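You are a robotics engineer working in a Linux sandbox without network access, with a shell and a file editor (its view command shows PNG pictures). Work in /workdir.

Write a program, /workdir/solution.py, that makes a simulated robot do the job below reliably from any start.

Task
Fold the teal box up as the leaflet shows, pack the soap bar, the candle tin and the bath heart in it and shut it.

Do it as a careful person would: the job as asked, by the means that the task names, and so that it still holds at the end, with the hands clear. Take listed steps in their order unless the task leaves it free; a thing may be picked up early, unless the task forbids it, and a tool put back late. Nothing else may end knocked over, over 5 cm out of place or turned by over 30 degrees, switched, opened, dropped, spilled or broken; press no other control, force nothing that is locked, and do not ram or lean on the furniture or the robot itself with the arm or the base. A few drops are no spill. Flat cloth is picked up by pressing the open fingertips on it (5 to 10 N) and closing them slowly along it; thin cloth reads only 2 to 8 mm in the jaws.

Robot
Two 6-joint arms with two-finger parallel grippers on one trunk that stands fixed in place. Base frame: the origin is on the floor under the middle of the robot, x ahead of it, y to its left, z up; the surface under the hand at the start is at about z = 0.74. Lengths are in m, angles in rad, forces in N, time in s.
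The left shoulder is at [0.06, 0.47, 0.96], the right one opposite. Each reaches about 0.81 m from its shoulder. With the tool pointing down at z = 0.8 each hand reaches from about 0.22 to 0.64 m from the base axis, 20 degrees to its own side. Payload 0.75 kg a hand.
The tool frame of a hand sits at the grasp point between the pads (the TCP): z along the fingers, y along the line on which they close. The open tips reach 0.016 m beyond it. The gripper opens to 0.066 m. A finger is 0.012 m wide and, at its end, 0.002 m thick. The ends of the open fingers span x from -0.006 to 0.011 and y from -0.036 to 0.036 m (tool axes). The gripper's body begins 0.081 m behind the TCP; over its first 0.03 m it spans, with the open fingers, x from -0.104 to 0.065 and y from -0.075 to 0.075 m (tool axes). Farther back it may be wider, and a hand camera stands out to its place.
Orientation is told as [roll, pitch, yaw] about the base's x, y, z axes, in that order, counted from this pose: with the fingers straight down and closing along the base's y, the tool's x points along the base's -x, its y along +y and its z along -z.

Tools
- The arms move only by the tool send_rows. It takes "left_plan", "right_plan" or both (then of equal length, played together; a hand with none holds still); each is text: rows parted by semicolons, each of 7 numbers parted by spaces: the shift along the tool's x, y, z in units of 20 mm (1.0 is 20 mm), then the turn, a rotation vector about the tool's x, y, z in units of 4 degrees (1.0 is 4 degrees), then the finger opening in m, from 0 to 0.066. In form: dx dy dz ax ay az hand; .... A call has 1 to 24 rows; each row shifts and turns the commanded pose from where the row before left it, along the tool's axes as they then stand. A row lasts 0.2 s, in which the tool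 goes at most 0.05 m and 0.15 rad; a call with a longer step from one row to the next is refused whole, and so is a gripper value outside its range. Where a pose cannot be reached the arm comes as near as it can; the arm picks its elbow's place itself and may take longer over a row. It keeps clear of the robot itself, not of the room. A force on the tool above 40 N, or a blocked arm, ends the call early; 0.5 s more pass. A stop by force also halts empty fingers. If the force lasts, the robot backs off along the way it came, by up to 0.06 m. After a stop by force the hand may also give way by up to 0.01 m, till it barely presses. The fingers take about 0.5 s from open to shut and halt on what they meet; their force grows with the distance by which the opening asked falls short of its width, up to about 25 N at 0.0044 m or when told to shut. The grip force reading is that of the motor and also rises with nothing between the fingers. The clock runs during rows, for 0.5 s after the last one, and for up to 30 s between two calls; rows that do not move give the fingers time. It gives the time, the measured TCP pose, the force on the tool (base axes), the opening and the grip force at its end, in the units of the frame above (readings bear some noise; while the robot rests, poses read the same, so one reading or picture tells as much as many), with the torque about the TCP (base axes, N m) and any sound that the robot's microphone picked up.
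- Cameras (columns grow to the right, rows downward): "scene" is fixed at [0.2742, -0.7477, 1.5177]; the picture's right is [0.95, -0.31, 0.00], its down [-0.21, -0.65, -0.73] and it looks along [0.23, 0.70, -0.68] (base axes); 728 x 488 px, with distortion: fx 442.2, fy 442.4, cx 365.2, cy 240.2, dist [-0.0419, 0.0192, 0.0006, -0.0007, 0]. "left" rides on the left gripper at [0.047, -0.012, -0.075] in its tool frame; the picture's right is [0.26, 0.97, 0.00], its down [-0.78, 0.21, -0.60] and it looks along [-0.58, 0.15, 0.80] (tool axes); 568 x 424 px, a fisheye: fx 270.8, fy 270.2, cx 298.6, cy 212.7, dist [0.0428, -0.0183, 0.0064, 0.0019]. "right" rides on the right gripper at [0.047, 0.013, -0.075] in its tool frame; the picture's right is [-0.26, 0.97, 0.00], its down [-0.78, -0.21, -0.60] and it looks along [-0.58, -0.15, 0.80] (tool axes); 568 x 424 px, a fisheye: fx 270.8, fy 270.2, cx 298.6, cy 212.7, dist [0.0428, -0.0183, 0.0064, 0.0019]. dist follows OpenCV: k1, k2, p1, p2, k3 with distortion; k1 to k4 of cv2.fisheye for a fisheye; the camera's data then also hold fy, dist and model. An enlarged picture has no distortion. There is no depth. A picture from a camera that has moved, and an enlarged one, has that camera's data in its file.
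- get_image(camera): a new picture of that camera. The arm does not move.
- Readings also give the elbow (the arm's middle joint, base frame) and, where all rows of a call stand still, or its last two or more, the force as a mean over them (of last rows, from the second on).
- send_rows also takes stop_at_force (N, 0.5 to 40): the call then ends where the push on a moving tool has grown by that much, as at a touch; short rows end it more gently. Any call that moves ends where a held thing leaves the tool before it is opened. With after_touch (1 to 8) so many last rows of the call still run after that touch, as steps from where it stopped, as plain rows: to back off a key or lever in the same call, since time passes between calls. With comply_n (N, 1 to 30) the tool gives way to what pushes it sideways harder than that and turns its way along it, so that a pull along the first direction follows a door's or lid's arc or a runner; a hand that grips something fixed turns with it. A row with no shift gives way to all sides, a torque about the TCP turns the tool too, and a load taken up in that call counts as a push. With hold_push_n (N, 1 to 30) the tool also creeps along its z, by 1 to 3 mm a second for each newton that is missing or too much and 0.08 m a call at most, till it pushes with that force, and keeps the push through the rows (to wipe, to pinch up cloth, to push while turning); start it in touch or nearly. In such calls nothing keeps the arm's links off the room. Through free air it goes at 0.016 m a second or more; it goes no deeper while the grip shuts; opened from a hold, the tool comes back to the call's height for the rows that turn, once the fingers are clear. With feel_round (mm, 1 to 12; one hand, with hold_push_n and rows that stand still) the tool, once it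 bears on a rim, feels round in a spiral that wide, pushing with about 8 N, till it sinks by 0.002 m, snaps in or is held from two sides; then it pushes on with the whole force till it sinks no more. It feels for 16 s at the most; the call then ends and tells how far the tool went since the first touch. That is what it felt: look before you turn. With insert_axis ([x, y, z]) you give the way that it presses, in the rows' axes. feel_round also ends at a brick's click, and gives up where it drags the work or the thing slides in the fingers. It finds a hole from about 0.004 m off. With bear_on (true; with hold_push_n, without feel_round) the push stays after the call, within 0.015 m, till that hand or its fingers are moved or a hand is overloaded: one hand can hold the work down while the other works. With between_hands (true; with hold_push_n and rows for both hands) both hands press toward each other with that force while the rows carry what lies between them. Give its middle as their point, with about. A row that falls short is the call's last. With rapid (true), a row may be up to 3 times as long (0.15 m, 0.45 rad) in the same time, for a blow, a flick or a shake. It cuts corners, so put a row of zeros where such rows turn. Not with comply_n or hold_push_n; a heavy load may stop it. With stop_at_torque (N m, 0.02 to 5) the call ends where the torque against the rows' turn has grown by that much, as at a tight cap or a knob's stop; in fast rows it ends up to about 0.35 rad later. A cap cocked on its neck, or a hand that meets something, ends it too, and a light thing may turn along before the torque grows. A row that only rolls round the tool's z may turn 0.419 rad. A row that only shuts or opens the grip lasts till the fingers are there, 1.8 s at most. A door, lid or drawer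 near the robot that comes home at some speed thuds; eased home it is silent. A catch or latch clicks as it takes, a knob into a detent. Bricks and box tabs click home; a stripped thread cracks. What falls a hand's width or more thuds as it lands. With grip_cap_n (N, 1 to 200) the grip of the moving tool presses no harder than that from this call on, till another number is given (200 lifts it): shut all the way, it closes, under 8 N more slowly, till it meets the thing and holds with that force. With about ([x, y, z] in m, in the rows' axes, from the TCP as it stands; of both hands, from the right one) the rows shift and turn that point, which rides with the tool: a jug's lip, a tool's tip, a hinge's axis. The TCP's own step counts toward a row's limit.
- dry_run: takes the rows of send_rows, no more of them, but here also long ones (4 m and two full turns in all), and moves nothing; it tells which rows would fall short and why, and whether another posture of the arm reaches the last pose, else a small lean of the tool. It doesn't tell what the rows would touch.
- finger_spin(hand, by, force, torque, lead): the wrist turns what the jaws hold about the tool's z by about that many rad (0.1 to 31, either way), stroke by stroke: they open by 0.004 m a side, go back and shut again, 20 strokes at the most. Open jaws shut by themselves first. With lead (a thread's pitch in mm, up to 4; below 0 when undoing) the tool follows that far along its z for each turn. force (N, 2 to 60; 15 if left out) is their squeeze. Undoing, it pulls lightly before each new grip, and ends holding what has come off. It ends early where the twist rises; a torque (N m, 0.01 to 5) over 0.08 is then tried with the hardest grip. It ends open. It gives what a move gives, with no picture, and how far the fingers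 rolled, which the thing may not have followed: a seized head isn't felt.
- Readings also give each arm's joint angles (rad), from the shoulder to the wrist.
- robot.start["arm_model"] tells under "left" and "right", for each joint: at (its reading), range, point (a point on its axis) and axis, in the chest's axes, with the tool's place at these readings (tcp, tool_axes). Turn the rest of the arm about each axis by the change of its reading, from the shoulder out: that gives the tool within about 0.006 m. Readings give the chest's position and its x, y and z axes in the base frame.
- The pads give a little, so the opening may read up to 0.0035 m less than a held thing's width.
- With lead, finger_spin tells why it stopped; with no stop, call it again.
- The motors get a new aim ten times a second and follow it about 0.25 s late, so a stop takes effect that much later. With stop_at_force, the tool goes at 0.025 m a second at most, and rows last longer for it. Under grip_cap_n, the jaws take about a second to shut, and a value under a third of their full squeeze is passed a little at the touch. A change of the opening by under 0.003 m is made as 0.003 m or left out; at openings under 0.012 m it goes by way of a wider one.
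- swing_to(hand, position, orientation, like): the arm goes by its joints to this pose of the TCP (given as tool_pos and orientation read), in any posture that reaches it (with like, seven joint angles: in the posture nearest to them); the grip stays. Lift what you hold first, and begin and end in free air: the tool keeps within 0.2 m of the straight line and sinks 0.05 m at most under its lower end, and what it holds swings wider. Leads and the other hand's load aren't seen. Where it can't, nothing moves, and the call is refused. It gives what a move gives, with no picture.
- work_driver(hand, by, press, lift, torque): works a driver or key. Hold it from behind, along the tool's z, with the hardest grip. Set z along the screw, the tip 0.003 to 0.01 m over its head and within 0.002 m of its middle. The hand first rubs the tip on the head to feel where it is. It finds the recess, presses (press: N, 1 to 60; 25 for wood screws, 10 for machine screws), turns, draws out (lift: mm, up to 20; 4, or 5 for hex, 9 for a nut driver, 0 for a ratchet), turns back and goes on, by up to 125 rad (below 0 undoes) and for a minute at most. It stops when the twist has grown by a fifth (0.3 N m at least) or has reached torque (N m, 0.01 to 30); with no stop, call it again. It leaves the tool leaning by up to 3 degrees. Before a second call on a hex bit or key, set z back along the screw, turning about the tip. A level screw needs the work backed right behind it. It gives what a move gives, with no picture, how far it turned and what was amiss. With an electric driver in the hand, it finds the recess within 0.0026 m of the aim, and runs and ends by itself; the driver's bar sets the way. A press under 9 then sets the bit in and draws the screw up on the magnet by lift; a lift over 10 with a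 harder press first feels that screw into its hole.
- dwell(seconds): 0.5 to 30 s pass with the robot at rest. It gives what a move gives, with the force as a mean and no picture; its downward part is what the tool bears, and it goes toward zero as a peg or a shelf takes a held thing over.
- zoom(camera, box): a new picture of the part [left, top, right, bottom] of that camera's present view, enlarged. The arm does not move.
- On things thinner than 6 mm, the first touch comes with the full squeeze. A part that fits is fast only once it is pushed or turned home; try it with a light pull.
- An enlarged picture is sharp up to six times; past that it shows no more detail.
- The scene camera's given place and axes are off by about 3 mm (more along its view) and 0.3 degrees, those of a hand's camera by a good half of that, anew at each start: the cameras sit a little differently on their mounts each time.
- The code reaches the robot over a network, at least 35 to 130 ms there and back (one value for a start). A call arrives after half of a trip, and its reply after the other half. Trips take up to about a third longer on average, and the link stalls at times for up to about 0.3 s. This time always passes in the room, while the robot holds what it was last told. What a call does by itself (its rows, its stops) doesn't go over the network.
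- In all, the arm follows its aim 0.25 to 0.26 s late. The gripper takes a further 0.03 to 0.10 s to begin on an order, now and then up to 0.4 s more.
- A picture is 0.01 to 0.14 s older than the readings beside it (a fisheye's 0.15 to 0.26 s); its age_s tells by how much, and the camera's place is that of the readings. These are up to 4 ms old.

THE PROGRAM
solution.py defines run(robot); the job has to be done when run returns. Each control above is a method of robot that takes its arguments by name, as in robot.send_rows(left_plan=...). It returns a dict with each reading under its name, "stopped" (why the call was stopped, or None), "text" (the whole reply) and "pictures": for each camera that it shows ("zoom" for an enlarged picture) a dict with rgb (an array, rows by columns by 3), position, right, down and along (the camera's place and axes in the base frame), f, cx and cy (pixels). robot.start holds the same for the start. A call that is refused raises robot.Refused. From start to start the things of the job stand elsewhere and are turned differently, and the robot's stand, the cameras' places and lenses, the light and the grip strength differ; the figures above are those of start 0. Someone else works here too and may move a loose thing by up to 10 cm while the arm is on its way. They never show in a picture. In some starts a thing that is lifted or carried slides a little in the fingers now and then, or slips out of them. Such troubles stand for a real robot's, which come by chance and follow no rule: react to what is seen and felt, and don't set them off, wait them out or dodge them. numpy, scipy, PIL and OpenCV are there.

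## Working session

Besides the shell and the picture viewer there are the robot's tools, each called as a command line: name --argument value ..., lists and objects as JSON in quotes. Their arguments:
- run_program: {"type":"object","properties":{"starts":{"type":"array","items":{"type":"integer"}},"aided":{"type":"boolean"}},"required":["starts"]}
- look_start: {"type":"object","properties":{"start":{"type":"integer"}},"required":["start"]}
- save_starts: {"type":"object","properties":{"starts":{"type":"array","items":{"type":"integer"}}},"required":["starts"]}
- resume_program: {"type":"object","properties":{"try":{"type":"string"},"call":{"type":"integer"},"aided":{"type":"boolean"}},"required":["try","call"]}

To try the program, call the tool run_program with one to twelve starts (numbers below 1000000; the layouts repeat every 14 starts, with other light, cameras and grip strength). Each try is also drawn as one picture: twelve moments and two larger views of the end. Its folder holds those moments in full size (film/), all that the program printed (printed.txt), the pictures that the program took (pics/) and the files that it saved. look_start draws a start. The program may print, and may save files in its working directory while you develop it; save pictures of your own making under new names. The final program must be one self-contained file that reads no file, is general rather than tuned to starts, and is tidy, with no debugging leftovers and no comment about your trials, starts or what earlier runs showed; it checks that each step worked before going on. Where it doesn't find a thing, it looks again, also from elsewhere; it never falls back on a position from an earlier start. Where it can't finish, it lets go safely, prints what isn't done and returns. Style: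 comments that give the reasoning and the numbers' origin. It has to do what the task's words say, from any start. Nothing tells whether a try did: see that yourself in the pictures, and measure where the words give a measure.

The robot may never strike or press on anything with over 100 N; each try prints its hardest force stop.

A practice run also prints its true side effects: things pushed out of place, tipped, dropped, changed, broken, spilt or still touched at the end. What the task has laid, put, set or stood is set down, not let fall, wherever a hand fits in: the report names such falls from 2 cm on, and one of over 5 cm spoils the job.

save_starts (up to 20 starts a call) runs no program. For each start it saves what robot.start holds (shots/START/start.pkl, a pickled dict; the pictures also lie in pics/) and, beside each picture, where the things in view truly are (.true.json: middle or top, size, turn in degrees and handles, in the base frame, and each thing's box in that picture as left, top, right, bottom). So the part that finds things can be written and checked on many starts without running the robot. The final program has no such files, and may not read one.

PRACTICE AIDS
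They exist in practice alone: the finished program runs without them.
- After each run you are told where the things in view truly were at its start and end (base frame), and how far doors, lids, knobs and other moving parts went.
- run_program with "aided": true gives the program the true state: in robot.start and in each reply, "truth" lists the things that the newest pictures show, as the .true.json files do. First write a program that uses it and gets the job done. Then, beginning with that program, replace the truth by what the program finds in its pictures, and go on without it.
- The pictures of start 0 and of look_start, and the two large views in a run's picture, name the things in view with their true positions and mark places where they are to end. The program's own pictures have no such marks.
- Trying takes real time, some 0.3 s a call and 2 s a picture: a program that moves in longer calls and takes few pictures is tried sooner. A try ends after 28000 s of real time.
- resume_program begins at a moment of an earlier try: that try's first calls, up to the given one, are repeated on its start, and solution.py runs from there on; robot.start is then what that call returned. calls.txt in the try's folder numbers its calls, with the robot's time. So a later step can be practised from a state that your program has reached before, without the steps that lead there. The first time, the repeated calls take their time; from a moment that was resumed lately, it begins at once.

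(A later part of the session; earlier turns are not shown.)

```bash
cd /workdir && cat new/c_vision.py
```

```text
# ---------------------------------------------------------------- pictures

# The outline of a shut finger in the tool's axes, as the hand's camera shows it.
FINGER_CORNERS = np.array([[-3, 0, 16], [10, 3, 16], [20, 28, -28], [-24, 0, -64], [-24, 45, -64], [22, 0, -78],
                           [22, 45, -78]]) / 1000


def disc(radius):
    return cv2.getStructuringElement(cv2.MORPH_ELLIPSE, (2 * radius + 1,) * 2)


def thick(mask, radius):
    """A mask without its thin parts."""
    return cv2.morphologyEx(mask.astype(np.uint8), cv2.MORPH_OPEN, disc(radius))


def sample(image, pixels):
    """An image's values at an array of pixels; 0 outside."""
    flat = pixels.reshape(-1, 2).astype(np.float32)
    rows = np.vstack([flat, np.zeros((-len(flat) % 1000, 2), np.float32)]).reshape(-1, 1000, 2)
    values = cv2.remap(image.astype(np.float32, copy=False), rows, None, cv2.INTER_LINEAR)
    return values.ravel()[:len(flat)].reshape(pixels.shape[:-1])


def camera_on(tool, lens, mount):
    """A hand camera's place, from its nominal place on the tool and the error of its mount."""
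    return Pose(tool.p + tool.R @ (lens.p + mount[:3]), tool.R @ turn(mount[3:]) @ lens.R)


def corrected(camera, error):
    return Pose(camera.p + error[:3], turn(error[3:]) @ camera.R)


class View:
    """A picture with its camera, sorted by colour."""

    def __init__(self, name, picture, arm=None):
        self.name, self.fisheye, self.dist = name, picture['model'] == 'fisheye', np.array(picture['dist'])
        self.focal, self.centre = np.array([picture['f'], picture['fy']]), np.array([picture['cx'], picture['cy']])
        self.told = self.camera = Pose(np.array(picture['position']),
                                       np.array([picture['right'], picture['down'], picture['along']]).T)
        if arm:
            tool = arm.reading
            self.q, self.lens = arm.q, Pose(tool.R.T @ (self.told.p - tool.p), tool.R.T @ self.told.R)
        rgb = cv2.GaussianBlur(picture['rgb'].astype(np.float32), (0, 0), 0.7)
        # The table is the large, bright and nearly grey part of every picture, so it gives the white balance.
        light = rgb.mean(-1)
        grey = np.ptp(rgb, axis=-1) < 0.25 * light
        self.rgb = rgb / np.median(rgb[grey & (light > 0.75 * np.percentile(light[grey], 90))], axis=0)
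        self.light = self.rgb.mean(-1)
        self.cyan = self.rgb[..., 1:].mean(-1) - self.rgb[..., 0]
        # This ratio is 0 on the table, about 0.5 on teal in light and in shade, and below 0 on the brown cut edges.
        tint = self.cyan / (self.light + 0.06)
        self.teal = np.clip(tint / 0.37, 0, 1)
        self.table = (np.abs(tint) < 0.12) & (self.light > 0.55)
        # Fingers, arms, the gifts and the lid's print tell nothing about the box.
        solid = self.teal > 0.6
        foreign = thick(~solid & (~self.table | binary_fill_holes(solid)), 3)
        if arm:     # the glossy fingers can mirror the teal
            foreign |= self.fingers(arm.width) & (self.light < 0.4)
        self.known = 1 - cv2.dilate(foreign, disc(3)).astype(np.float32)
        self.open = np.ones_like(self.known)

    def fingers(self, gap):
        mask = np.zeros(self.light.shape, np.uint8)
        edges = np.vstack([np.linspace(a, b, 6) for a, b in itertools.combinations(FINGER_CORNERS, 2)])
        for side in (1, -1):
            pixels = self.project((edges + [0, gap / 2, 0]) * [1, side, 1], self.lens)
            cv2.fillConvexPoly(mask, cv2.convexHull(np.round(pixels).astype(np.int32)), 1)
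        return mask

    def posed(self, rig):
        """Put the camera where the calibration says."""
        if self.name == 'scene':
            self.camera = corrected(self.told, rig.scene_error)
        else:
            arm = rig.arms[self.name]
            self.camera = camera_on(arm.chain.pose(self.q + arm.offset), self.lens, arm.mount)
        return self

    def project(self, points, camera=None):
        camera, d = camera or self.camera, self.dist
        x, y, z = np.moveaxis((points - camera.p) @ camera.R, -1, 0)
        if self.fisheye:
            r = np.hypot(x, y) + 1e-12
            angle = np.arctan2(r, z)
            s = np.minimum(angle, 1.6) ** 2
            k = angle * (1 + s * (d[0] + s * (d[1] + s * (d[2] + s * d[3])))) / r
            x, y = x * k, y * k
        else:
            x, y = x / np.maximum(z, 1e-3), y / np.maximum(z, 1e-3)
            s = np.minimum(x * x + y * y, 2.)
            k = 1 + s * (d[0] + s * (d[1] + s * d[4]))
            x, y = x * k + 2 * d[2] * x * y + d[3] * (s + 2 * x * x), y * k + d[2] * (s + 2 * y * y) + 2 * d[3] * x * y
        return np.stack([x, y], -1) * self.focal + self.centre

    def votes(self, blur):
        """+1 on teal, -1 on the table, 0 on all else."""
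        return cv2.GaussianBlur((2 * self.teal - 1) * self.known, (0, 0), blur)

    def ignore(self, outline):
        for image in (self.known, self.open):
            cv2.fillPoly(image, [np.round(self.project(outline)).astype(np.int32)], 0)


# ---------------------------------------------------------------- following the box

RIM_FROM, RIM_TO, RIM_OUT, RIM_PANEL, RIM_CUT = rim_pieces(0.02)    # short enough to stay straight in a fisheye


def draw_box(view, box, corner, size, scale):
    """A part of the view as it should look: 255 on the box's teal faces, 0 on its cut edges and round it."""
    origins, axes = map(np.array, zip(*box.frames.values()))
    eye = np.einsum('kij,ki->kj', axes, view.camera.p - origins)
    a, b = (origins[RIM_PANEL] + np.einsum('nij,nj->ni', axes[RIM_PANEL], end) for end in (RIM_FROM, RIM_TO))
    near = (axes[:, :, 2] * HALF * np.sign(eye[:, 2:]))[RIM_PANEL]
    edges = (view.project(np.stack([a + near, b + near, b - near, a - near], 1)) - corner + 0.5) * scale - 0.5
    edges = np.round(edges * 16).astype(np.int32)
    facing = ((eye[RIM_PANEL] - RIM_FROM) * RIM_OUT).sum(1) > 0
    cut = facing & RIM_CUT
    # A cut edge is hidden where the line from it to the camera goes through a panel.
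    middle = np.einsum('kij,nki->nkj', axes, (a + b)[cut, None] / 2 - origins)
    part = middle[..., 2] / (middle[..., 2] - eye[:, 2])
    hit = middle + part[..., None] * (eye - middle)
    inside = ((hit > PANEL_LOW) & (hit < PANEL_HIGH))[..., :2].all(-1)
    hidden = ((part > 0) & (part < 1) & (np.abs(middle[..., 2]) > 0.001) & inside).any(1)
    image = np.zeros((int(size[1] * scale), int(size[0] * scale)), np.uint8)
    for number in range(len(PANELS)):
        cv2.fillPoly(image, [edges[RIM_PANEL == number, 0]], 255, shift=4)
    for quads, value in ((edges[facing & ~RIM_CUT], 255), (edges[cut][~hidden], 0)):
        for quad in quads:
            cv2.fillConvexPoly(image, quad, value, shift=4)
    return image


def silhouette(view, box):
    return draw_box(view, box, 0, view.teal.shape[::-1], 1) > 0


def wrongness(views, box):
    """The share of the box's visible area in which model and pictures disagree over more than about 5 mm."""
    wrong = area = 0
    for view in views:
        drawn, seen = silhouette(view, box), view.teal > 0.5
        radius = np.clip(round(0.0025 * view.focal[0] / box.distance(view.camera.p)), 2, 8)
        wrong += (thick(drawn != seen, radius) * view.known).sum()
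        area += ((drawn | seen) * view.known).sum()
    return wrong / (area + 6000)


class Comparison:
    """Compares drawings of the box with the views round its believed place, `coarse` pixels to a cell."""

    def __init__(self, views, box, coarse):
        self.coarse, self.parts = coarse, []
        for view in views:
            pixels = view.project(box.corners())
            corner = np.maximum(pixels.min(0) - 16 * coarse, 0).astype(int)
            size = (np.minimum(pixels.max(0) + 16 * coarse, view.teal.shape[::-1]) - corner).astype(int) // 4 * 4
            if size.min() >= 16:
                window = np.s_[corner[1]:corner[1] + size[1], corner[0]:corner[0] + size[0]]
                self.parts.append((view, corner, size, *(self.cells(x[window], size) for x in (view.teal, view.known))))

    def cells(self, image, size):
        return cv2.resize(image, tuple(size // self.coarse), interpolation=cv2.INTER_AREA).astype(np.float32)

    def errors(self, box):
        errors = [np.zeros(1)]
        for view, corner, size, teal, known in self.parts:
            drawn = self.cells(draw_box(view, box, corner, size, 2 / self.coarse), size) / 255
            errors.append(cv2.GaussianBlur((drawn - teal) * known, (0, 0), 1.2).ravel())
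        return np.concatenate(errors) * self.coarse

    def cost(self, box):
        return np.square(self.errors(box)).sum()


def fit_box(views, box, doubts):
    """Gauss-Newton, coarse to fine, for the pose and for the creases in `doubts` (how far off each may be)."""
    names = list(doubts)
    x = first = np.r_[box.pose, [box[name] for name in names]]
    # What the pictures do not show stays as believed; one doubt's worth of change weighs as much as 3 wrong pixels.
    prior = 3 / np.r_[0.01, 0.01, 0.06, list(doubts.values())] ** 2

    def model(x):
        return Box(x[:3], {**box.angles, **dict(zip(names, x[3:]))})

    for coarse in (4, 2, 1):
        comparison = Comparison(views, model(x), coarse)
        # Each of these steps moves the box's outline by about a cell.
        step = coarse * np.r_[0.0008, 0.0008, 0.004, [0.4 if name in ('back', 'lid') else 1.5 for name in names]]

        def cost(x):
            return comparison.cost(model(x)) + prior @ (x - first) ** 2

        for _ in range(8):
            J = np.array([comparison.errors(model(x + d)) - comparison.errors(model(x - d)) for d in np.diag(step)]) / 2
            change = step * np.linalg.solve(J @ J.T + np.diag(prior * step ** 2),
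                                            J @ comparison.errors(model(x)) + prior * step * (x - first))
            costs = [cost(x - k * change) for k in (0, 0.5, 1, 2)]
            x = x - (0, 0.5, 1, 2)[np.argmin(costs)] * change
            if costs[0] - min(costs) < 1:
                break
    return model(x)


def scan_creases(views, box, names):
    """Try each of these creases through its whole range, since a fold may have taken or not."""
    comparison = Comparison(views, box, 2)
    for name in names:
        low, step = (-60 if 'ear' in name else 0), (3 if name in ('back', 'lid') else 5)
        box = min((box.folded({name: angle}) for angle in np.r_[box[name], low:125:step]),
                  key=lambda trial: comparison.cost(trial) + 0.2 * abs(trial[name] - box[name]))
    return box


def search_box(views, box, reach, twist):
    """The pose within `reach` (m) and `twist` (degrees) that puts most of the box on teal."""
    votes = [view.votes(3) for view in views]
    shape = box.placed([0, 0, 0])
    points = np.array([shape.at(name, *1000 * (low + (high - low) * [a, b, 0])[:2])
                       for name, low, high in zip(PANELS, PANEL_LOW, PANEL_HIGH)
                       for a, b in itertools.product((0.15, 0.5, 0.85), repeat=2)])
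    pose = box.pose
    for reach, step, twist, twist_step in ((reach, 0.02, twist, 8), (0.02, 0.004, 8, 2)):
        shifts = np.array(list(itertools.product(np.arange(-reach, reach + 1e-6, step), repeat=2))) + pose[:2]
        found = []
        for yaw in pose[2] + np.radians(np.arange(-twist, twist + 1, twist_step)):
            placed = points @ turn(UP * yaw).T + np.c_[shifts, np.zeros(len(shifts))][:, None]
            score = sum(sample(image, view.project(placed)).sum(1) for view, image in zip(views, votes))
            found.append((score.max(), *shifts[score.argmax()], yaw))
        pose = max(found)[1:]
    return box.placed(pose)


# ---------------------------------------------------------------- calibration

def blank_outline():
    """Points along the flat blank's upper edge, with their outward directions."""
    start, end, out, _, _ = rim_pieces(0.005)
    points = (start + end) / 2
    outlines = [(panel.outline[:, :2] * 1000).astype(np.float32) for panel in PANELS.values()]
    free = [all(cv2.pointPolygonTest(outline, tuple(probe[:2]), False) < 0 for outline in outlines)
            for probe in (points + out * 0.006) * 1000]
    return points[free] + UP * HALF, out[free]


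def find_edges(view, pixels, normals, reach):
    """Along each normal the point where teal gives way to the table, and whether there is a clear one."""
    steps = np.arange(-reach - 3, reach + 3.1, 0.5)
    probes = pixels[:, None] + normals[:, None] * steps[:, None]
    profile = sample(view.cyan, probes)
    fall = profile[:, :-8] - profile[:, 8:]
    start = np.clip(fall.argmax(1), 2, fall.shape[1] - 3) - 2
    window = np.take_along_axis(profile, start[:, None] + np.arange(13), 1)
    high, low = window[:, :1], window[:, -1:]
    share = np.clip((window - low) / np.maximum(high - low, 0.01), 0, 1).sum(1)
    edges = pixels + normals * (steps[start] + 0.5 * share - 0.25)[:, None]
    beyond = sample(view.light, edges[:, None] + normals[:, None] * np.arange(2, 10)[:, None]).max(1)
    in_picture = (sample(view.open, probes) > 0.99).all(1)
    return edges, in_picture & ((high - low > 0.1) & (low < 0.4 * high))[:, 0] & (beyond > 0.55)


class Sighting(NamedTuple):
    view: View
    camera: Pose           # relative to the blank
    weight: np.ndarray     # makes the error of that pose one of unit variance
    support: int           # outline points that fit


def sight_blank(view, box):
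    """Where the camera is relative to the flat blank, from its outline; None if that does not fit."""
    origin, R = box.frames['floor']
    points, out = blank_outline()
    points, out = points @ R.T + origin, out @ R.T
    error = np.zeros(6)
    for reach in (16, 10, 6, 4, 3):
        camera = corrected(view.camera, error)
        pixels = view.project(points, camera)
        along = view.project(points + np.cross(UP, out) * 0.001, camera) - pixels
        normals = along[:, ::-1] * [-1, 1] / (np.linalg.norm(along, axis=1)[:, None] + 1e-12)
        edges, clear = find_edges(view, pixels, normals, reach)
        if clear.sum() < 30:
            return None

        def residuals(error):
            off = view.project(points[clear], corrected(view.camera, error)) - edges[clear]
            return np.r_[(off * normals[clear]).sum(1), error[:3] / 0.02, error[3:] / 0.1]

        fit = least_squares(residuals, error, loss='cauchy', f_scale=max(0.5, reach / 6))
        error = fit.x
    support = int((np.abs(fit.fun[:-6]) < 0.7).sum())
    if support < max(60, 0.8 * clear.sum()):
        return None
    # Edges are good to 0.6 pixels; besides, a hand bends by about 0.5 mm and 0.13 degrees from pose to pose.
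    to_blank = np.kron(np.eye(2), R.T)
    variance = to_blank @ np.linalg.inv(fit.jac.T @ fit.jac) @ to_blank.T * 0.6 ** 2
    variance += np.diag([0.0005] * 3 + [0.0022] * 3) ** 2 * (view.name != 'scene')
    camera = corrected(view.camera, error)
    return Sighting(view, Pose(R.T @ (camera.p - origin), R.T @ camera.R),
                    np.linalg.cholesky(np.linalg.inv(variance)).T, support)


def adjust(rig, sightings):
    """Fit the joints' offsets and the cameras' errors to all sightings. Gives the blank and the sightings' misfits."""
    # The errors to expect: joint offsets and camera mount of each arm, then the scene camera's place.
    arm_spread = np.r_[np.radians([1.2, 0.5, 0.5, 3, 1.2, 2.5]), 0.0015, 0.0015, 0.0025, [0.003] * 3]
    spread = np.r_[arm_spread, arm_spread, [0.004] * 3, [0.005] * 3]

    def residuals(x):
        origin, R, parts = np.r_[x[30:32], TABLE + HALF], turn(UP * x[32]), [x[:30] / spread]
        for view, seen, weight, _ in sightings:
            if view.name == 'scene':
                camera = corrected(view.told, x[24:30])
            else:
                offset, mount = x[:24].reshape(2, 2, 6)[HANDS.index(view.name)]
                camera = camera_on(rig.arms[view.name].chain.pose(view.q + offset), view.lens, mount)
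            parts.append(weight @ np.r_[R.T @ (camera.p - origin) - seen.p, turn_of(R.T @ camera.R @ seen.R.T)])
        return np.concatenate(parts)

    left, right = rig.arms['left'], rig.arms['right']
    camera, seen = sightings[0].view.posed(rig).camera, sightings[0].camera
    R = camera.R @ seen.R.T
    start = np.r_[left.offset, left.mount, right.offset, right.mount, rig.scene_error,
                  (camera.p - R @ seen.p)[:2], np.arctan2(R[1, 0], R[0, 0])]
    fit = least_squares(residuals, start, loss='soft_l1', f_scale=2., x_scale=np.r_[spread, 0.003, 0.003, 0.01],
                        max_nfev=25)
    left.offset, left.mount, right.offset, right.mount, rig.scene_error = fit.x[:30].reshape(5, 6)
    return Box(fit.x[30:]), np.sqrt(np.square(fit.fun[30:]).reshape(-1, 6).mean(1))


# ---------------------------------------------------------------- the other things on the table

CELL = 0.002
GRID = np.stack(np.meshgrid(np.arange(0.1, 0.82, CELL), np.arange(-0.68, 0.68, CELL), [TABLE], indexing='ij'), -1)[:, :, 0]


class Gift(NamedTuple):
    width: float       # between the jaws
    length: float
    height: float
    radius: float      # of the circle round it
    spot: tuple        # its place on the box's floor: mm towards the robot, mm towards the lid
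    across: bool       # whether the jaws close across the box there


# The spots leave room for the fingers, and 14 mm along the walls for the wings and the flap to come down.
GIFTS = {'soap bar': Gift(0.050, 0.075, 0.024, 0.044, (-33, 22), False),
         'candle tin': Gift(0.052, 0.052, 0.027, 0.027, (42, 22), False),
         'bath heart': Gift(0.044, 0.046, 0.022, 0.028, (0, -42), True)}


class Find(NamedTuple):
    point: np.ndarray     # on the table, under the gift's middle
    lines: list           # along which the jaws can close on it
    range: float          # from the camera that saw it


def from_above(view, image, height):
    """An image laid on the grid, `height` over the table; 0 where it is seen at less than 30 degrees."""
    points = GRID + UP * height
    steep = np.linalg.norm(points - view.camera.p, axis=-1) < 2 * (view.camera.p[2] - TABLE - height)
    return sample(image, view.project(points)) * steep


def find_coloured(view, name):
    """The orange soap or the pink heart: a patch of that colour and size with table or box all round it."""
    gift, (red, green, blue) = GIFTS[name], np.moveaxis(view.rgb, -1, 0)
    if name == 'soap bar':
        colour = (red - blue > 0.22 * red + 0.02) & (green - blue > 0.25 * (red - blue))
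    else:
        colour = (red - green > 0.2 * red + 0.02) & (blue > green)
    colour = thick(colour, 2)
    # Only the footprint is covered both when the picture is laid on the table and when on the gift's top.
    low, high = from_above(view, colour, 0.001) > 0.5, from_above(view, colour, gift.height - 0.001) > 0.5
    ground = from_above(view, view.table | (view.teal > 0.5), 0.001) > 0.5
    count, labels = cv2.connectedComponents(low.astype(np.uint8))
    lines = np.array([[*cos_sin(angle), 0] for angle in range(0, 180, 3)])
    for label in range(1, count):
        patch = labels == label
        points = GRID[patch & high]
        if not 0.55 < len(points) * CELL ** 2 / (gift.width * gift.length) < 1.4:
            continue
        border = (cv2.dilate(patch.astype(np.uint8), disc(6)) > cv2.dilate(patch.astype(np.uint8), disc(3)))
        middle = points.mean(0)
        along, aside = (points - middle) @ lines.T, (points - middle) @ np.cross(UP, lines).T
        # A good grip is narrow, and the 12 mm wide pads meet the gift where it sticks out most.
        width, at_pads = np.ptp(along, axis=0), np.ptp(along * (np.abs(aside) < 0.005), axis=0)
        cost = width + 2 * (width - at_pads)
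        best = cost.argmin()
        fits = abs(width[best] + CELL - gift.width) < 0.008 and abs(np.ptp(aside[:, best]) - gift.length) < 0.011
        if fits and ground[border].mean() > 0.6:
            good = [k for k in range(len(lines))
                    if cost[k] < cost[best] + 0.002 and cost[k] == np.roll(cost, 7 - k)[:15].min()]
            return Find(middle, list(lines[good]), np.linalg.norm(middle - view.camera.p))
    return None


def find_tin(view, expected):
    """The tin mirrors its surroundings and has no colour of its own: look for its pale label within a darker circle."""
    gift = GIFTS['candle tin']
    red, blue = (from_above(view, view.rgb[..., k] * view.open, gift.height) for k in (0, 2))
    plain = cv2.morphologyEx(np.minimum(red, 1.3).astype(np.float32), cv2.MORPH_CLOSE, disc(1))     # without the print
    x, y = np.mgrid[-12:13, -12:13] * CELL
    lid = (np.hypot(x, y) < 0.0235).astype(np.float32)
    mean, square = (cv2.filter2D(image, -1, lid / lid.sum()) for image in (plain, plain ** 2))
    match = 0
    for c, s in map(cos_sin, range(0, 180, 10)):
        inside = np.minimum(0.0165 - np.abs(x * c + y * s), 0.0125 - np.abs(y * c - x * s))     # it is 33 by 25 mm
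        label = np.clip(inside / CELL + 0.5, 0, 1)
        label = (label - label[lid > 0].mean()) / label[lid > 0].std() * lid / lid.sum()
        match = np.maximum(match, cv2.filter2D(plain, -1, label) / np.sqrt(np.abs(square - mean ** 2) + 0.03 ** 2))
    slopes = [np.gradient(cv2.GaussianBlur(np.log(channel + 0.1), (0, 0), 0.6)) for channel in (red, blue)]
    circle, radius = 0, gift.width / 2 / CELL - 0.3
    for c, s in map(cos_sin, range(0, 360, 15)):
        # An edge that runs along the circle counts for it, up to a step of 5 % a cell; one across it counts against.
        radial, tangential = (np.minimum(sum(np.abs(a * dx + b * dy) for dx, dy in slopes) / 0.1, 1)
                              for a, b in ((c, s), (-s, c)))
        shift = np.float32([[1, 0, -radius * s], [0, 1, -radius * c]])
        circle = circle + cv2.warpAffine(radial - tangential, shift, radial.shape[::-1]) / 24
    pale = (np.ptp(view.rgb, axis=-1) < 0.3 * view.light) & (view.light > 0.5)
    score = match * circle * (cv2.blur(from_above(view, pale, gift.height), (11, 11)) > 0.5)
    if expected is not None:
        score *= 1 + (np.linalg.norm(GRID - expected, axis=-1) < 0.02)
    i, j = np.unravel_index(score.argmax(), score.shape)
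    if score[i, j] < 0.28:     # the tin scores 0.3 from close by and 0.6 from afar, other things 0.2 at most
        return None
    peak = np.s_[max(i - 2, 0):i + 3, max(j - 2, 0):j + 3]
    weights = np.maximum(score[peak] - 0.7 * score[i, j], 0)
    middle = np.average(GRID[peak].reshape(-1, 3), 0, weights.ravel())
    return Find(middle, [np.r_[cos_sin(angle), 0] for angle in range(0, 180, 30)],
                np.linalg.norm(middle - view.camera.p))


def find_gift(view, name, expected=None):
    return find_tin(view, expected) if name == 'candle tin' else find_coloured(view, name)


class Leaflet:
    """A card on an easel, 0.42 by 0.3 m, that leans back by 28 degrees; given by the middle of its lower edge."""
    SIZE = np.array([0.21, 0.3])

    def __init__(self, x, y, yaw):
        self.foot = np.array([x, y, TABLE])
        c, s = cos_sin(28)
        self.axes = turn(UP * yaw) @ np.array([[0, 1, 0], [s, 0, c], [-c, 0, s]]).T     # along, up the card, out of it

    def points(self, along, up):
        return self.foot + np.multiply.outer(along, self.axes[:, 0]) + np.multiply.outer(up, self.axes[:, 1])

    def outline(self):
        """With 3 cm to spare sideways, in short pieces for the fisheye's sake."""
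        corners = np.array([[-1.15, 0], [1.15, 0], [1.15, 1.05], [-1.15, 1.05], [-1.15, 0]]) * self.SIZE
        return self.points(*np.vstack(np.linspace(corners[:-1], corners[1:], 8, axis=1)).T)

    def distance(self, points):
        local = (points - self.foot) @ self.axes
        local[..., 0] = np.abs(local[..., 0])
        return np.linalg.norm(np.maximum(local - np.r_[self.SIZE + 0.01, 0], 0), axis=-1)


def find_leaflet(views, box):
    """The leaflet's drawings are teal too: find the leaning plane on which they coincide in all the views."""
    maps = []
    for view in views:
        free = view.known * (1 - cv2.dilate(silhouette(view, box).astype(np.uint8), disc(8)))
        maps.append((cv2.GaussianBlur(view.teal, (0, 0), 1.5) * free, free))
    along, up = np.meshgrid(np.arange(-0.4, 0.4, 0.008), np.arange(0.01, 0.3, 0.008))

    def agreement(x, yaw):
        points = Leaflet(x, 0, yaw).points(along, up)
        teal, free = np.sum([[sample(image, view.project(points)) for image in pair]
                             for view, pair in zip(views, maps)], 0)
        # Pairs of views that both show teal at a point count for the plane, pairs that differ against it.
        return (teal * np.maximum(teal - 0.7, 0) - 0.5 * teal * (free - teal)), points

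    x, yaw = 0.64, 0.
    for reach, twist, count in ((0.2, 0.35, 21), (0.02, 0.05, 7)):
        x, yaw = max(itertools.product(x + np.linspace(-reach, reach, count), yaw + np.linspace(-twist, twist, count // 2 | 1)),
                     key=lambda plane: agreement(*plane)[0].sum())
    score, points = agreement(x, yaw)
    if (score > 0.5).sum() < 40:
        return None
    middle = Leaflet(x, 0, yaw).points(np.percentile(along[score > 0.5], [2, 98]).mean(), 0.)
    return Leaflet(*middle[:2], yaw)


def table_map(views):
    """Over the grid: how far it is to the nearest cell that is not seen to be table."""
    votes = 0
    for view in views:
        # The robot is dark and may hide either; only the coloured floor and walls speak against the table.
        coloured = (view.cyan < -0.15 * view.light - 0.02) & (view.light > 0.2)
        votes += from_above(view, (view.table & (view.light > 0.7) | (view.teal > 0.5)) * 1. - coloured, 0)
    table = binary_fill_holes(cv2.GaussianBlur(votes, (0, 0), 3) > 0.3)
    return cv2.distanceTransform(np.pad(table, 1).astype(np.uint8), cv2.DIST_L2, 5)[1:-1, 1:-1] * CELL
```

```bash
cd /workdir && cat new/d_planning.py
```

```text
# ---------------------------------------------------------------- planning

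# From arm_model: shoulder to elbow, elbow to wrist, wrist to TCP, and the angle of the upper arm's kink.
UPPER_ARM, FOREARM, HAND, KINK = 0.3058, 0.300, 0.200, 0.1958
# Balls (x, y, z, radius in the tool's axes) round a shut finger, and round the gripper's body and camera.
FINGER = np.array([[3, 2, 8, 7], [3, 5, -8, 11], [2, 9, -28, 17], [1, 13, -54, 26]]) / 1000
BODY = np.array([[0, -55, -98, 22], [0, -18, -98, 22], [0, 18, -98, 22], [0, 55, -98, 22], [0, 0, -140, 44],
                 [0, 0, -190, 38], [-85, 16, -103, 30], [-85, -16, -103, 30], [-45, 0, -112, 26],
                 [47, 0, -80, 18]]) / 1000
FINGERS, BULK = np.s_[:8], np.s_[8:]
STAND = 0.175, 0.833     # the robot's own base plate overhangs the table up to this x, and is this high
LEANS = range(-45, 46, 5)


def shoulder(hand):
    return np.array([0.06, 0.47 * SIGN[hand], 0.96])


class Reach:
    """An arm along a path: its joint angles in closed form (elbow up, wrist down) and balls round hand and forearm."""

    def __init__(self, hand, path, held=0.):
        p, R, gap = (np.array([pose[k] for pose in path]) for k in range(3))
        wrist = p - HAND * R[:, :, 2]
        x, y, z = (wrist - shoulder(hand)).T
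        self.stretch = np.sqrt(x * x + y * y + z * z)
        d = np.clip(self.stretch, 0.1, UPPER_ARM + FOREARM - 1e-5)
        heading, slope = np.arctan2(y, x), np.arctan2(np.hypot(x, y), z)
        upper = slope - np.arccos((UPPER_ARM ** 2 + d * d - FOREARM ** 2) / (2 * UPPER_ARM * d))
        fore = slope + np.arccos((FOREARM ** 2 + d * d - UPPER_ARM ** 2) / (2 * FOREARM * d))
        M = np.einsum('nji,njk->nik', Rotation.from_euler('ZY', np.c_[heading, fore]).as_matrix(), R)
        s = -SIGN[hand]
        self.q = np.c_[s * heading, upper - KINK, fore - upper + KINK, s * np.arctan2(M[:, 1, 2], M[:, 0, 2]),
                       np.arccos(np.clip(M[:, 2, 2], -1, 1)), s * np.arctan2(M[:, 2, 1], -M[:, 2, 0])]
        elbow = shoulder(hand) + UPPER_ARM * np.c_[np.sin(upper) * np.cos(heading), np.sin(upper) * np.sin(heading),
                                                   np.cos(upper)]
        balls = np.tile(np.vstack([FINGER, FINGER * [1, -1, 1, 1], BODY] + [[0, 0, 0, held]] * (held > 0)),
                        (len(p), 1, 1))
        balls[:, FINGERS, 1] += np.outer(gap / 2, np.repeat([1, -1], 4))
        forearm = wrist[:, None] + np.array([0.17, 0.34, 0.5, 0.7])[:, None] * (elbow - wrist)[:, None]
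        self.centres = np.concatenate([p[:, None] + np.einsum('nij,nkj->nki', R, balls[..., :3]), forearm], 1)
        self.radii = np.r_[balls[0, :, 3], [0.036] * 4]

    def gap(self, distance, part=np.s_[:]):
        """At each pose, the least room to something that is given by its distance function."""
        return (distance(self.centres[:, part]) - self.radii[part]).min(1)

    def gap_to_arm(self, arm):
        """The least room to another arm, wherever each is on its path."""
        apart = cdist(self.centres.reshape(-1, 3), arm.centres.reshape(-1, 3))
        return (apart - np.tile(self.radii, len(self.q))[:, None] - np.tile(arm.radii, len(arm.q))).min()


def from_table(points):
    return points[..., 2] - TABLE


def from_stand(points):
    return np.linalg.norm(np.maximum(points[..., ::2] - STAND, 0), axis=-1)


def worry(margin):
    """0 with a margin of 1 or more; it grows as the margin shrinks, and leaps where the limit is passed."""
    return max(0, 1 - margin) ** 2 + 5 * (margin < 0)


def finger_ways(hand, point, leans=(0, 10, 20, 30, 40, 50, 58)):
    """Ways to point shut fingers at a point, each with how much it is disliked: upright and unrolled is best."""
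    ahead = compass(point - shoulder(hand))
    return [(lean / 150 + abs(roll) / 1000, pointing(ahead + aside, lean, roll)) for lean in leans
            for aside in ((-40, -20, 0, 20, 40) if lean else (-30, 0, 30)) for roll in (0, 90, -90, 160, -160)]


class Option(NamedTuple):
    dislike: float
    path: list       # some poses that stand for the whole move
    choice: object


class Planner:
    """Chooses among ways to do a move, and routes through the air, with what is known of the table."""

    def __init__(self, rig):
        self.rig, self.arms = rig, rig.arms
        self.box = Box([0.4, 0, 0])
        self.leaflet = self.table = None
        self.gifts = {}       # name: Find

    def on_table(self, points):
        """How far points lie inside the table's edges."""
        return sample(self.table, ((points - GRID[0, 0]) / CELL)[..., 1::-1])

    def from_leaflet(self, points):
        return self.leaflet.distance(points) if self.leaflet else np.ones(points.shape[:-1])

    def from_gifts(self, points, leave_out=()):
        nearest = np.ones(points.shape[:-1])
        for name in self.gifts.keys() - set(leave_out):
            offset, gift = points - self.gifts[name].point, GIFTS[name]
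            beyond = np.linalg.norm(offset[..., :2], axis=-1) - gift.radius, offset[..., 2] - gift.height
            nearest = np.minimum(nearest, np.hypot(*np.maximum(beyond, 0)))
        return nearest

    def margins(self, hand, path, box=None, touch=(), avoid=None):
        """How far a path keeps from each limit: 1 is ample, 0 is at the limit. The fingers may meet `touch`."""
        arm, box = Reach(hand, path), box or self.box
        q = np.degrees(arm.q)
        lying = [name for name in PANELS if box.axes(name)[2, 2] > 0.95]
        margins = {
            'stretched arm': (0.600 - arm.stretch.max()) / 0.025,
            'straight wrist': (q[:, 4].min() - 12) / 14,
            'bent wrist': (121 - q[:, 4].max()) / 10,
            'rolled wrist': (170 - np.abs(q[:, [3, 5]]).max()) / 20,
            'wrist flip': (150 - np.abs(np.diff(q, axis=0)).max(initial=0)) / 60,
            'shoulder': (67 - q[:, 1].max()) / 8,
            'table': (arm.gap(from_table, BULK).min() - 0.003) / 0.015,
            # The robot's own guard against touching itself reckons with open fingers.
            'stand': (Reach(hand, [pose.opened(OPEN) for pose in path]).gap(from_stand).min() - 0.010) / 0.02,
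            'leaflet': (arm.gap(self.from_leaflet).min() - 0.005) / 0.02,
            'gifts': (arm.gap(lambda x: self.from_gifts(x, touch)).min() + 0.002) / 0.008,
            'box': (arm.gap(box.distance, BULK).min() - 0.003) / 0.015,
            'box at fingers': (arm.gap(lambda x: box.distance(x, [*lying, *touch]), FINGERS).min() + 0.001) / 0.008}
        if avoid:
            margins['other arm'] = (arm.gap_to_arm(Reach(other(hand), avoid)) - 0.012) / 0.025
        return margins

    def cost(self, hand, option, *limits, **named):
        return option.dislike + sum(map(worry, self.margins(hand, option.path, *limits, **named).values()))

    def best(self, hand, options, *limits, **named):
        return min(options, key=lambda option: self.cost(hand, option, *limits, **named)).choice

    def best_pair(self, hand, options, helpers, box=None, touch=(), helper_touch=()):
        """A choice for one hand and one for the other that keep clear of each other."""
        lists = []
        for who, candidates, may_touch in ((hand, options, touch), (other(hand), helpers, helper_touch)):
            ranked = sorted(((self.cost(who, x, box, may_touch), x) for x in candidates), key=lambda x: x[0])
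            lists.append([(cost, Reach(who, option.path), option.choice) for cost, option in ranked[:60]])
        a, b = min(itertools.product(*lists),
                   key=lambda x: x[0][0] + x[1][0] + worry((x[0][1].gap_to_arm(x[1][1]) - 0.012) / 0.025))
        return a[2], b[2]

    def home(self, hand):
        """High over the box's end, with the camera looking along the box between the open fingers."""
        over_lid = self.box.axes('floor')[1, 1] * SIGN[hand] > 0
        y, z = (0.21, 1.0) if not over_lid else (0.28, 1.0) if self.box['back'] < 20 else (0.38, 1.05)
        return Pose(np.array([0.36, y * SIGN[hand], z]), pointing(-80 * SIGN[hand], 5), OPEN)

    def joint_line(self, start, goal):
        """Poses for both hands from one pair to another, straight in joint space."""
        q = {hand: Reach(hand, [start[hand], goal[hand]]).q for hand in HANDS}
        parts = np.linspace(0, 1, int(max(np.abs(b - a).max() for a, b in q.values()) / 0.09) + 2)[1:-1]
        return {hand: [(goal[hand] if np.allclose(a, b) else self.arms[hand].chain.pose(a + (b - a) * part))
                       .opened(start[hand].gap + (goal[hand].gap - start[hand].gap) * part) for part in parts]
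                + [goal[hand]] for hand, (a, b) in q.items()}

    def room(self, paths, moving, held):
        """At each step: the room between the hands, and from each moving hand to all else."""
        left, right = arms = [Reach(hand, paths[hand], held * (hand in moving)) for hand in HANDS]
        between = np.linalg.norm(left.centres[:, :, None] - right.centres[:, None], axis=-1)
        rooms = [(between - left.radii[:, None] - right.radii).min((1, 2)) - 0.012]
        for hand, arm in zip(HANDS, arms):
            if hand in moving:
                rooms += [arm.gap(from_stand) - 0.008, arm.gap(self.from_leaflet) - 0.008, arm.gap(from_table),
                          arm.gap(self.from_gifts), arm.gap(self.box.distance)]
        return np.array(rooms).T

    def detours(self, now, end, moving):
        """Lists of stops on the way from one pair of poses to another, the simplest first."""
        yield []
        for hand in moving:
            yield [{**now, hand: end[hand]}]
        for height in (0.13, 0.18, 0.24):
            yield [{**poses, **{hand: poses[hand].above(max(0, TABLE + height - poses[hand].p[2])) for hand in moving}}
                   for poses in (now, end)]
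        homes = {hand: self.home(hand).opened(now[hand].gap) for hand in moving}
        for hand in moving:
            yield [{**now, hand: homes[hand]}, {**end, hand: homes[hand]}]
        yield [{**now, **homes}]
        for shift in itertools.product((0, 0.08, -0.08, 0.16), (0, 0.1, -0.1), (0.04, 0.1, 0.16)):
            yield [{**now, **{hand: now[hand].towards(end[hand], 0.5).moved(np.multiply(shift, [1, SIGN[hand], 1]))
                              for hand in moving}}]

    def route(self, goals, held=0.):
        """The first route that keeps 6 mm clear of everything, or as clear as its ends allow; else the clearest."""
        now = {hand: arm.goal() for hand, arm in self.arms.items()}
        end, moving, routes = {**now, **goals}, list(goals), []
        for stops in self.detours(now, end, moving):
            if any(Reach(hand, [stop[hand]]).stretch[0] > 0.6 for stop in stops for hand in moving):
                continue
            legs = [self.joint_line(a, b) for a, b in zip([now] + stops, stops + [end])]
            paths = {hand: [now[hand]] + [pose for leg in legs for pose in leg[hand]] for hand in HANDS}
            room = self.room(paths, moving, held)
            points = np.array([[pose.p for pose in paths[hand]] for hand in moving])
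            from_start, from_end = (np.linalg.norm(points - points[:, [k]], axis=-1).min(0)[:, None] for k in (0, -1))
            wanted = np.minimum(0.006, np.minimum(room[0] + 0.3 * from_start, room[-1] + 0.3 * from_end))
            routes.append(((wanted - room).max(), legs))
            if routes[-1][0] < 0.002:
                break
        return min(routes, key=lambda route: route[0])
```

```bash
cd /workdir && sed -n 1,300p new/e_hands.py
```

```text
# ---------------------------------------------------------------- what the hands do

HOLD = 22                      # N on the box, enough to keep it still against a fold
GENTLE, FULL = 12, 200         # grip limits: for a single board or a gift, and none
FRONT = ('front', 'top', 'inner')


class Hands(Planner):
    """The single operations. Each says in `expected` what it should do to the creases, for the next look to check."""

    def __init__(self, rig):
        super().__init__(rig)
        self.expected = {}
        self.alarms = 0
        self.lid_hand = self.front_hand = None
        self.near = 1          # the sign of u on the robot's side of the box

    def picture(self, name):
        view = self.rig.picture(name)
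        if self.leaflet:
            view.ignore(self.leaflet.outline())
        return view

    def travel(self, goals, held=0.):
        lack, legs = self.route(goals, held)
        if lack > 0.02:
            raise Trouble('there is no clear way for the hands')
        for leg in legs:
            paths = {}
            for hand in goals:
                now, end = self.arms[hand].goal(), leg[hand][-1]
                if sum(now.apart(end)) + abs(now.gap - end.gap) > 0.001:
                    paths[hand] = leg[hand]
            if paths:
                self.rig.move(paths, speed=0.22, spin=0.7, carrying=held > 0)

    def approach(self, goals):
        """Travel to just before a touch, and make sure there that nothing has been moved meanwhile."""
        self.travel(goals)
        view = self.picture(max(goals, key=lambda hand: goals[hand].gap))
        self.check_box(view)
        if self.note_gifts([view]):
            raise Trouble('a gift has been moved')

    def check_box(self, view):
        # After two false alarms in a row, the look from above that followed each of them is trusted.
        if self.alarms < 2 and wrongness([view], self.box) > 0.03:
            self.alarms += 1
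            raise Trouble('the box is not where it was')

    def let_up(self, *hands):
        """Straight up from where the hands truly are, so that a push does not turn into a drag."""
        self.rig.move({hand: self.arms[hand].tool().opened(self.arms[hand].goal().gap).above(0.08) for hand in hands},
                      speed=0.2, learn=False)

    # ------------------------------------------------------------ holding and sliding

    def holding(self, spot, R, force=HOLD, box=None):
        point = (box or self.box).at(*spot, 1.5) + UP * corner_drop(R)
        return tip_at(point, R).pushing(point, -UP * force)

    def holds(self, hand, spots):
        """Options for pressing shut fingers on one of some spots, the first being the best."""
        return [Option(dislike + 0.1 * k, [self.holding(spot, R)], (spot, R))
                for k, spot in enumerate(spots) for dislike, R in finger_ways(hand, self.box.at(*spot))]

    def slide(self, goal):
        """A fingertip on the floor and one on the lid: rubber grips card better than card grips the table."""
        boxes = [self.box.placed(pose) for pose in np.linspace(self.box.pose, goal, 5)]
        hands = self.front_hand, self.lid_hand
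        spots = ([('floor', u, v) for u in (0, -40, 40) for v in (-30, 20)],
                 [('lid', u, v) for u in (0, -40, 40) for v in (200, 260)] + [('back', -65 * self.near, 120)])
        options = [[Option(x.dislike, [self.holding(*x.choice, 0, box) for box in boxes[::4]], x.choice)
                    for x in self.holds(hand, places)] for hand, places in zip(hands, spots)]
        paths = {hand: [self.holding(*choice, 8, box) for box in boxes]
                 for hand, choice in zip(hands, self.best_pair(hands[0], *options, touch=PANELS, helper_touch=PANELS))}
        self.approach({hand: path[0].above(0.07) for hand, path in paths.items()})
        self.rig.move({hand: path[0].above(0.003) for hand, path in paths.items()})
        self.rig.move({hand: path[0] for hand, path in paths.items()})
        self.box = boxes[-1]
        # The table drags with about 2.5 N a hand, which would leave the soft arms a centimetre behind.
        self.rig.move({hand: [pose.pushing(pose.p, 2.5 * unit(path[-1].p - path[0].p)) for pose in path[1:]]
                       for hand, path in paths.items()}, speed=0.05, rest=1)
        self.let_up(*hands)

    def shift_tray(self, goal):
        """Once the front wall is locked, it makes a handle."""
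        hand, boxes = self.front_hand, [self.box.placed(pose) for pose in np.linspace(self.box.pose, goal, 3)]
        paths = [(abs(lean) / 60, [tip_at(box.at('floor', u, -88, 33), closing(box.axes('floor')[:, 1], lean, flip), 0.04)
                                   for box in boxes]) for u in (0, 45, -45) for lean in LEANS for flip in (1, -1)]
        path = self.best(hand, [Option(dislike, path, path) for dislike, path in paths], touch=PANELS)
        self.approach({hand: path[0].above(0.07)})
        self.rig.move({hand: path[0]})
        self.rig.move({hand: path[0].opened(0)}, rest=4, cap=GENTLE)
        self.move_packed(boxes[-1])
        self.rig.move({hand: [pose.opened(0) for pose in path]}, speed=0.05, rest=1, learn=False)
        self.rig.move({hand: path[-1]}, rest=2, learn=False)
        self.let_up(hand)

    # ------------------------------------------------------------ flat panels

    def pry(self, hand, name, places, roll=36):
        """Lift the edge of a flat panel, under which no finger fits.

        One finger presses on the board just inside the crease, the other closes on the panel's cut edge; rolling the
        hand about the first finger then levers the panel up, and it stays at about 15 degrees.
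        """
        depth = depth_of(name) + (depth_of('inner') - 0.003 if name == 'top' else 0)     # the tabs do not count
        span = min(depth + 0.011, 0.060)
        wide, tight = min(OPEN, span + 0.008), span - 0.008

        def pose(choice, angle, height, gap, inner=0, outer=0):
            along, lean, flip = choice
            crease, out, _ = self.box.crease(name, along)
            c, s = cos_sin(angle - 3)     # at first the outer finger is the lower one: it has to reach the table
            inward = -out * c - UP * s
            R = closing(inward, lean, flip)
            point = np.r_[crease[:2], TABLE + 2 * HALF + height + corner_drop(R, -inward)] + out * (depth - span)
            return tip_at(point, R, gap, -inward).pushing(point, -UP * inner).pushing(point - inward * gap, -UP * outer)

        options = [Option(abs(lean) / 20 + 0.1 * k, [pose((along, lean, flip), x, 0, wide) for x in (0, roll / 2, roll)],
                          (along, lean, flip)) for k, along in enumerate(places) for lean in LEANS for flip in (1, -1)]
        choice = self.best(hand, options, touch=(name, 'inner'), avoid=[self.arms[other(hand)].goal()])
        self.approach({hand: pose(choice, 0, 0.07, wide)})
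        self.expected = {'top': 2, 'inner': 13} if name == 'top' else {name: 15}
        # Each short call lets the arm learn its sag, as the finger has to meet an edge only 3 mm high.
        for height in (0.006, 0.003, 0.002):
            self.rig.move({hand: pose(choice, 0, height, wide)})
        self.rig.move({hand: pose(choice, 0, 0, wide, 23, 3)}, speed=0.02)
        self.rig.move({hand: pose(choice, 0, 0, span, 23, 3).opened(tight)}, rest=4, cap=GENTLE)
        width = self.arms[hand].width
        self.rig.move({hand: [pose(choice, x, 0, width - 0.002 * x / roll, 28).opened(tight)
                              for x in np.linspace(3, roll, 8)]}, spin=0.25, rest=2)
        width = self.arms[hand].width
        self.rig.move({hand: [pose(choice, roll, 0, width, 8).opened(tight), pose(choice, roll, 0.002, width + 0.003, 3),
                              pose(choice, roll, 0.02, wide), pose(choice, roll, 0.07, wide)]}, speed=0.2, learn=False)

    def sweeping(self, name, choice, angles):
        """The pad of the outer finger behind a panel at each of these angles, the jaws open."""
        along, lean, flip = choice
        crease, out, up = self.box.crease(name, along)
        R, depth, path = closing(out, lean, flip, -up), depth_of(name), []
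        for angle in angles:
            c, s = cos_sin(angle)
            radial, behind = out * c + up * s, out * s - up * c
            if angle < 90:      # the panel's edge rides on the pad
                edge = crease + radial * depth + behind * HALF
                point = edge - up * min(0.013 - 0.004 * angle / 90, edge[2] - TABLE - 0.002 - corner_drop(R))
            else:               # the fingertip rides on the panel
                point = crease + radial * (depth - 0.009) + behind * HALF - up * corner_drop(R) * c
            # Towards the end a side wall needs more force, as it carries its ears down on to the blank.
            force = np.interp(angle, [110, 142, 158], [5, 11, 20]) if 'side' in name else 5
            path.append(tip_at(point, R, OPEN, -out).pushing(point, -behind * force))
        return path

    def sweep(self, name, places, spots, peak, rest):
        """Fold a pried panel over to `peak`, from where it springs back to about `rest`."""
        hand, helper, start = self.lid_hand, self.front_hand, self.box[name]
        crease, out, _ = self.box.crease(name)
        options = [Option(abs(lean) / 60 + 0.1 * k, self.sweeping(name, (along, lean, flip), [min(start, 20) - 10, 70, 110, peak]),
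                          (along, lean, flip)) for k, along in enumerate(places) for lean in LEANS for flip in (1, -1)]
        choice, held = self.best_pair(hand, options, self.holds(helper, spots), self.box.folded({name: 90}), (name,))
        path, hold = self.sweeping(name, choice, np.r_[start:peak - 5:12, peak]), self.holding(*held)
        first = path[0].moved(out * 0.008)
        self.approach({hand: first.above(0.06), helper: hold.above(0.07)})
        self.expected = {name: rest}
        self.rig.move({hand: first, helper: hold.above(0.003)})
        self.rig.move({hand: first, helper: hold})
        self.rig.move({hand: path}, speed=0.06, rest=2)
        if 'side' in name:
            self.expected.update({end + name[-1]: -40 for end in ('front ear', 'back ear')})
            # The ears resist, so go by the angle that the finger has truly reached.
            for more in range(3, 19, 3):
                offset = self.arms[hand].tip(-out) - crease
                if np.degrees(np.arctan2(offset[2], offset @ out)) > peak + 6 or np.linalg.norm(self.arms[hand].force) > 28:
                    break
                self.rig.move({hand: self.sweeping(name, choice, [peak + more])}, speed=0.03, rest=1)
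            self.rig.wait(4)     # held for a while, a crease keeps about 8 degrees more
        back = [pose.slack() for pose in self.sweeping(name, choice, [peak - 15, 120, 100, 80])]
        self.rig.move({hand: back + [back[-1].moved(out * 0.012), back[-1].moved(out * 0.012 + UP * 0.04)]}, learn=False)
        self.let_up(helper)

    def fold_ear(self, name, peak):
        """Shut fingers circle the ear's crease, while the other hand pinches the side wall and presses it down."""
        hand = self.front_hand if 'front' in name else self.lid_hand
        helper, side, end = other(hand), 'side' + name[-1], -1 if 'front' in name else 1
        crease, out, inward = self.box.folded({side: 90}).crease(name)
        start = self.box[name] - 35

        def arc(R, angles):
            path = []
            for angle in angles:
                c, s = cos_sin(angle)
                point = crease + UP * 0.02 + 0.042 * (out * c + inward * s)
                force = (inward * c - out * s) * 6 * np.clip(angle / 70, 0, 1)
                path.append(Pose(point - R[:, 0] * TIP_X, R).pushing(point, force))
            return path

        def brace(along, lean, flip):
            point, across, _ = self.box.crease(side, along)
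            R = closing(across, lean, flip)
            point = point + UP * (HALF + corner_drop(R))
            return tip_at(point, R).pushing(point, -UP * HOLD)

        options = [Option(dislike, arc(R, np.linspace(start, peak, 5)), R)
                   for dislike, R in finger_ways(hand, crease, (0, 10, 20, 30))]
        braces = [(abs(lean) / 80 + 0.15 * k, brace(-end * along, lean, flip))
                  for k, along in enumerate((10, 30, 50)) for lean in LEANS for flip in (1, -1)]
        R, hold = self.best_pair(hand, options, [Option(dislike, [x.opened(0.034)], x) for dislike, x in braces],
                                 None, (name, side), (side,))
        path, astride = arc(R, np.linspace(start, peak, 14)), hold.opened(0.034).above(0.004)
        self.approach({hand: path[0].above(0.04), helper: astride.above(0.07)})
        self.expected = {name: 92}
        self.rig.move({hand: path[0], helper: astride})
        self.rig.move({helper: hold.above(0.003)}, rest=2, cap=15)
        self.rig.move({helper: hold})
        self.rig.move({hand: path}, speed=0.07, rest=4)
        back = [pose.slack() for pose in arc(R, (peak - 24, 95, 60))]
        self.rig.move({hand: back + [back[-1].above(0.05)]}, speed=0.12, learn=False)
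        self.rig.move({helper: astride}, learn=False, cap=FULL)
        self.let_up(helper)

    # ------------------------------------------------------------ the double front wall

    def ploughing(self, choice, steps):
        """The outer finger, sloped like a wedge, at (mm out from the front crease, mm high, push)."""
        along, _, flip = choice
        crease, out, _ = self.box.crease('front', along)
        c, s = cos_sin(35)
        inward = -out * c + UP * s
        R = closing(inward, 0, flip)
        points = [(crease + out * far / 1000 + UP * (high / 1000 - HALF + corner_drop(R, inward)), push)
                  for far, high, push in steps]
        return [tip_at(point, R, OPEN, inward).pushing(point, -out * push) for point, push in points]

    def rolling(self, choice, angles):
        """The inner finger turns the inner wall over by these angles, while the outer one backs the front wall."""
        along, lean, flip = choice
        crease, out, _ = self.box.crease('front', along)
        path = []
        for angle in angles:
            turned = max(angle, 20)
            (c, s), (c2, s2) = cos_sin(turned), cos_sin(turned / 2)
            point = (crease + UP * depth_of('front') + depth_of('top') * (UP * c2 - out * s2)
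                     + np.interp(angle, [30, 180], [0.022, 0.036]) * (UP * c - out * s) + HALF * (out * c + UP * s))
            # The raised wall has sprung back by half, so the finger starts well outside.
            point += (out * 0.085 - UP * 0.022) * (turned - angle) / 20
            c, s = cos_sin(np.interp(angle, [60, 90, 120, 150], [52, 35, 15, 0]))
            inward = -out * c + UP * s
            gap = 0.044 if angle <= 60 else ((crease - point) @ out + HALF) / c
            pose = tip_at(point, closing(inward, lean * np.clip((angle - 75) / 75, 0, 1), flip), gap, -inward)
            push = np.interp(angle, [20, 60, 90, 120, 150, 180], [0, 6, 13, 13, 8, 6])
            path.append(pose.opened(gap - np.interp(angle, [100, 150], [0, 0.003]))
                        .pushing(point, -UP * push - out * 5 * (angle > 0)))
        return path

    @staticmethod
    def across(ridge, R, force=0):
        """Leaning fingers laid over the top of a wall."""
        return tip_at(ridge + unit(R[:, 2] * [1, 1, 0]) * 0.011, R).pushing(ridge, -UP * force)

    def roll_front(self):
        """Raise the front wall, roll its inner half over the ears and press the tabs into their slots."""
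        hand, helper = self.front_hand, self.lid_hand
        out, along = self.box.crease('front')[1], 45 * self.near
        done, chain = self.box.folded(dict.fromkeys(FRONT, 90)), FRONT + ('front earL', 'front earR')
        plough = [(119, 1, 0), (101, 1, 2), (97, 12, 3), (89, 24, 4), (45, 27, 6), (20, 36, 8), (1.5, 42, 9)]

        def whole(choice):
            return self.ploughing(choice, plough[::2]) + self.rolling(choice, [0, 60, 120, 180])

        options = [Option(self.cost(hand, Option(abs(lean) / 100, whole((along, lean, flip)), None), done, chain),
                          self.rolling((along, lean, flip), [180]), (along, lean, flip))
                   for lean in range(-30, 31, 5) for flip in (1, -1)]
        ways = [(abs(aside) / 100 + (58 - lean) / 50, self.box.at('floor', -u * self.near, -88, 55),
                 pointing(compass(out) + aside, lean)) for u in (45, 65) for aside in range(-30, 31, 15) for lean in (50, 58)]
        choice, presser = self.best_pair(hand, options, [Option(x[0], [self.across(*x[1:])], x[1:]) for x in ways],
                                         done, chain, chain + ('sideL', 'sideR'))
        spots = [('floor', along, v) for v in (40, 55, 20)]
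        hold = self.holding(*self.best(helper, self.holds(helper, spots), done, avoid=whole(choice)))
        path = self.ploughing(choice, plough)
        self.approach({hand: path[0].above(0.06), helper: hold.above(0.07)})
        self.expected = {'front': 90, 'top': 85, 'inner': 95}
        self.rig.move({hand: path[0], helper: hold.above(0.003)})
        self.rig.move({hand: path[0], helper: hold})
        self.rig.move({hand: path}, speed=0.08, rest=3)
        back = self.ploughing(choice, [(25, 40, 0), (60, 50, 0), (100, 75, 0), (140, 75, 0)])
        path = self.rolling(choice, [0, 20, 40, 60, 75, 90, 105, 120, 135, 150])
        self.rig.move({hand: back + [path[0].moved(out * 0.01 + UP * 0.03), path[0]]}, learn=False, rest=2)
        self.rig.clicks = 0
        for part in (path[1:4], path[4:6], path[6:8], path[8:]):
            self.rig.move({hand: part}, speed=0.05, rest=2, cap=FULL)
        self.seat_tabs(self.rolling(choice, [180])[0], *presser)

    def seat_tabs(self, pose, ridge, R):
        """Pinch the two walls together and pull them down; the tabs drop in when pinch and pull ease off."""
        hand, helper = self.front_hand, self.lid_hand
        crease, out, _ = self.box.crease('front')

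        def down(gap, force, inward=0.):
```

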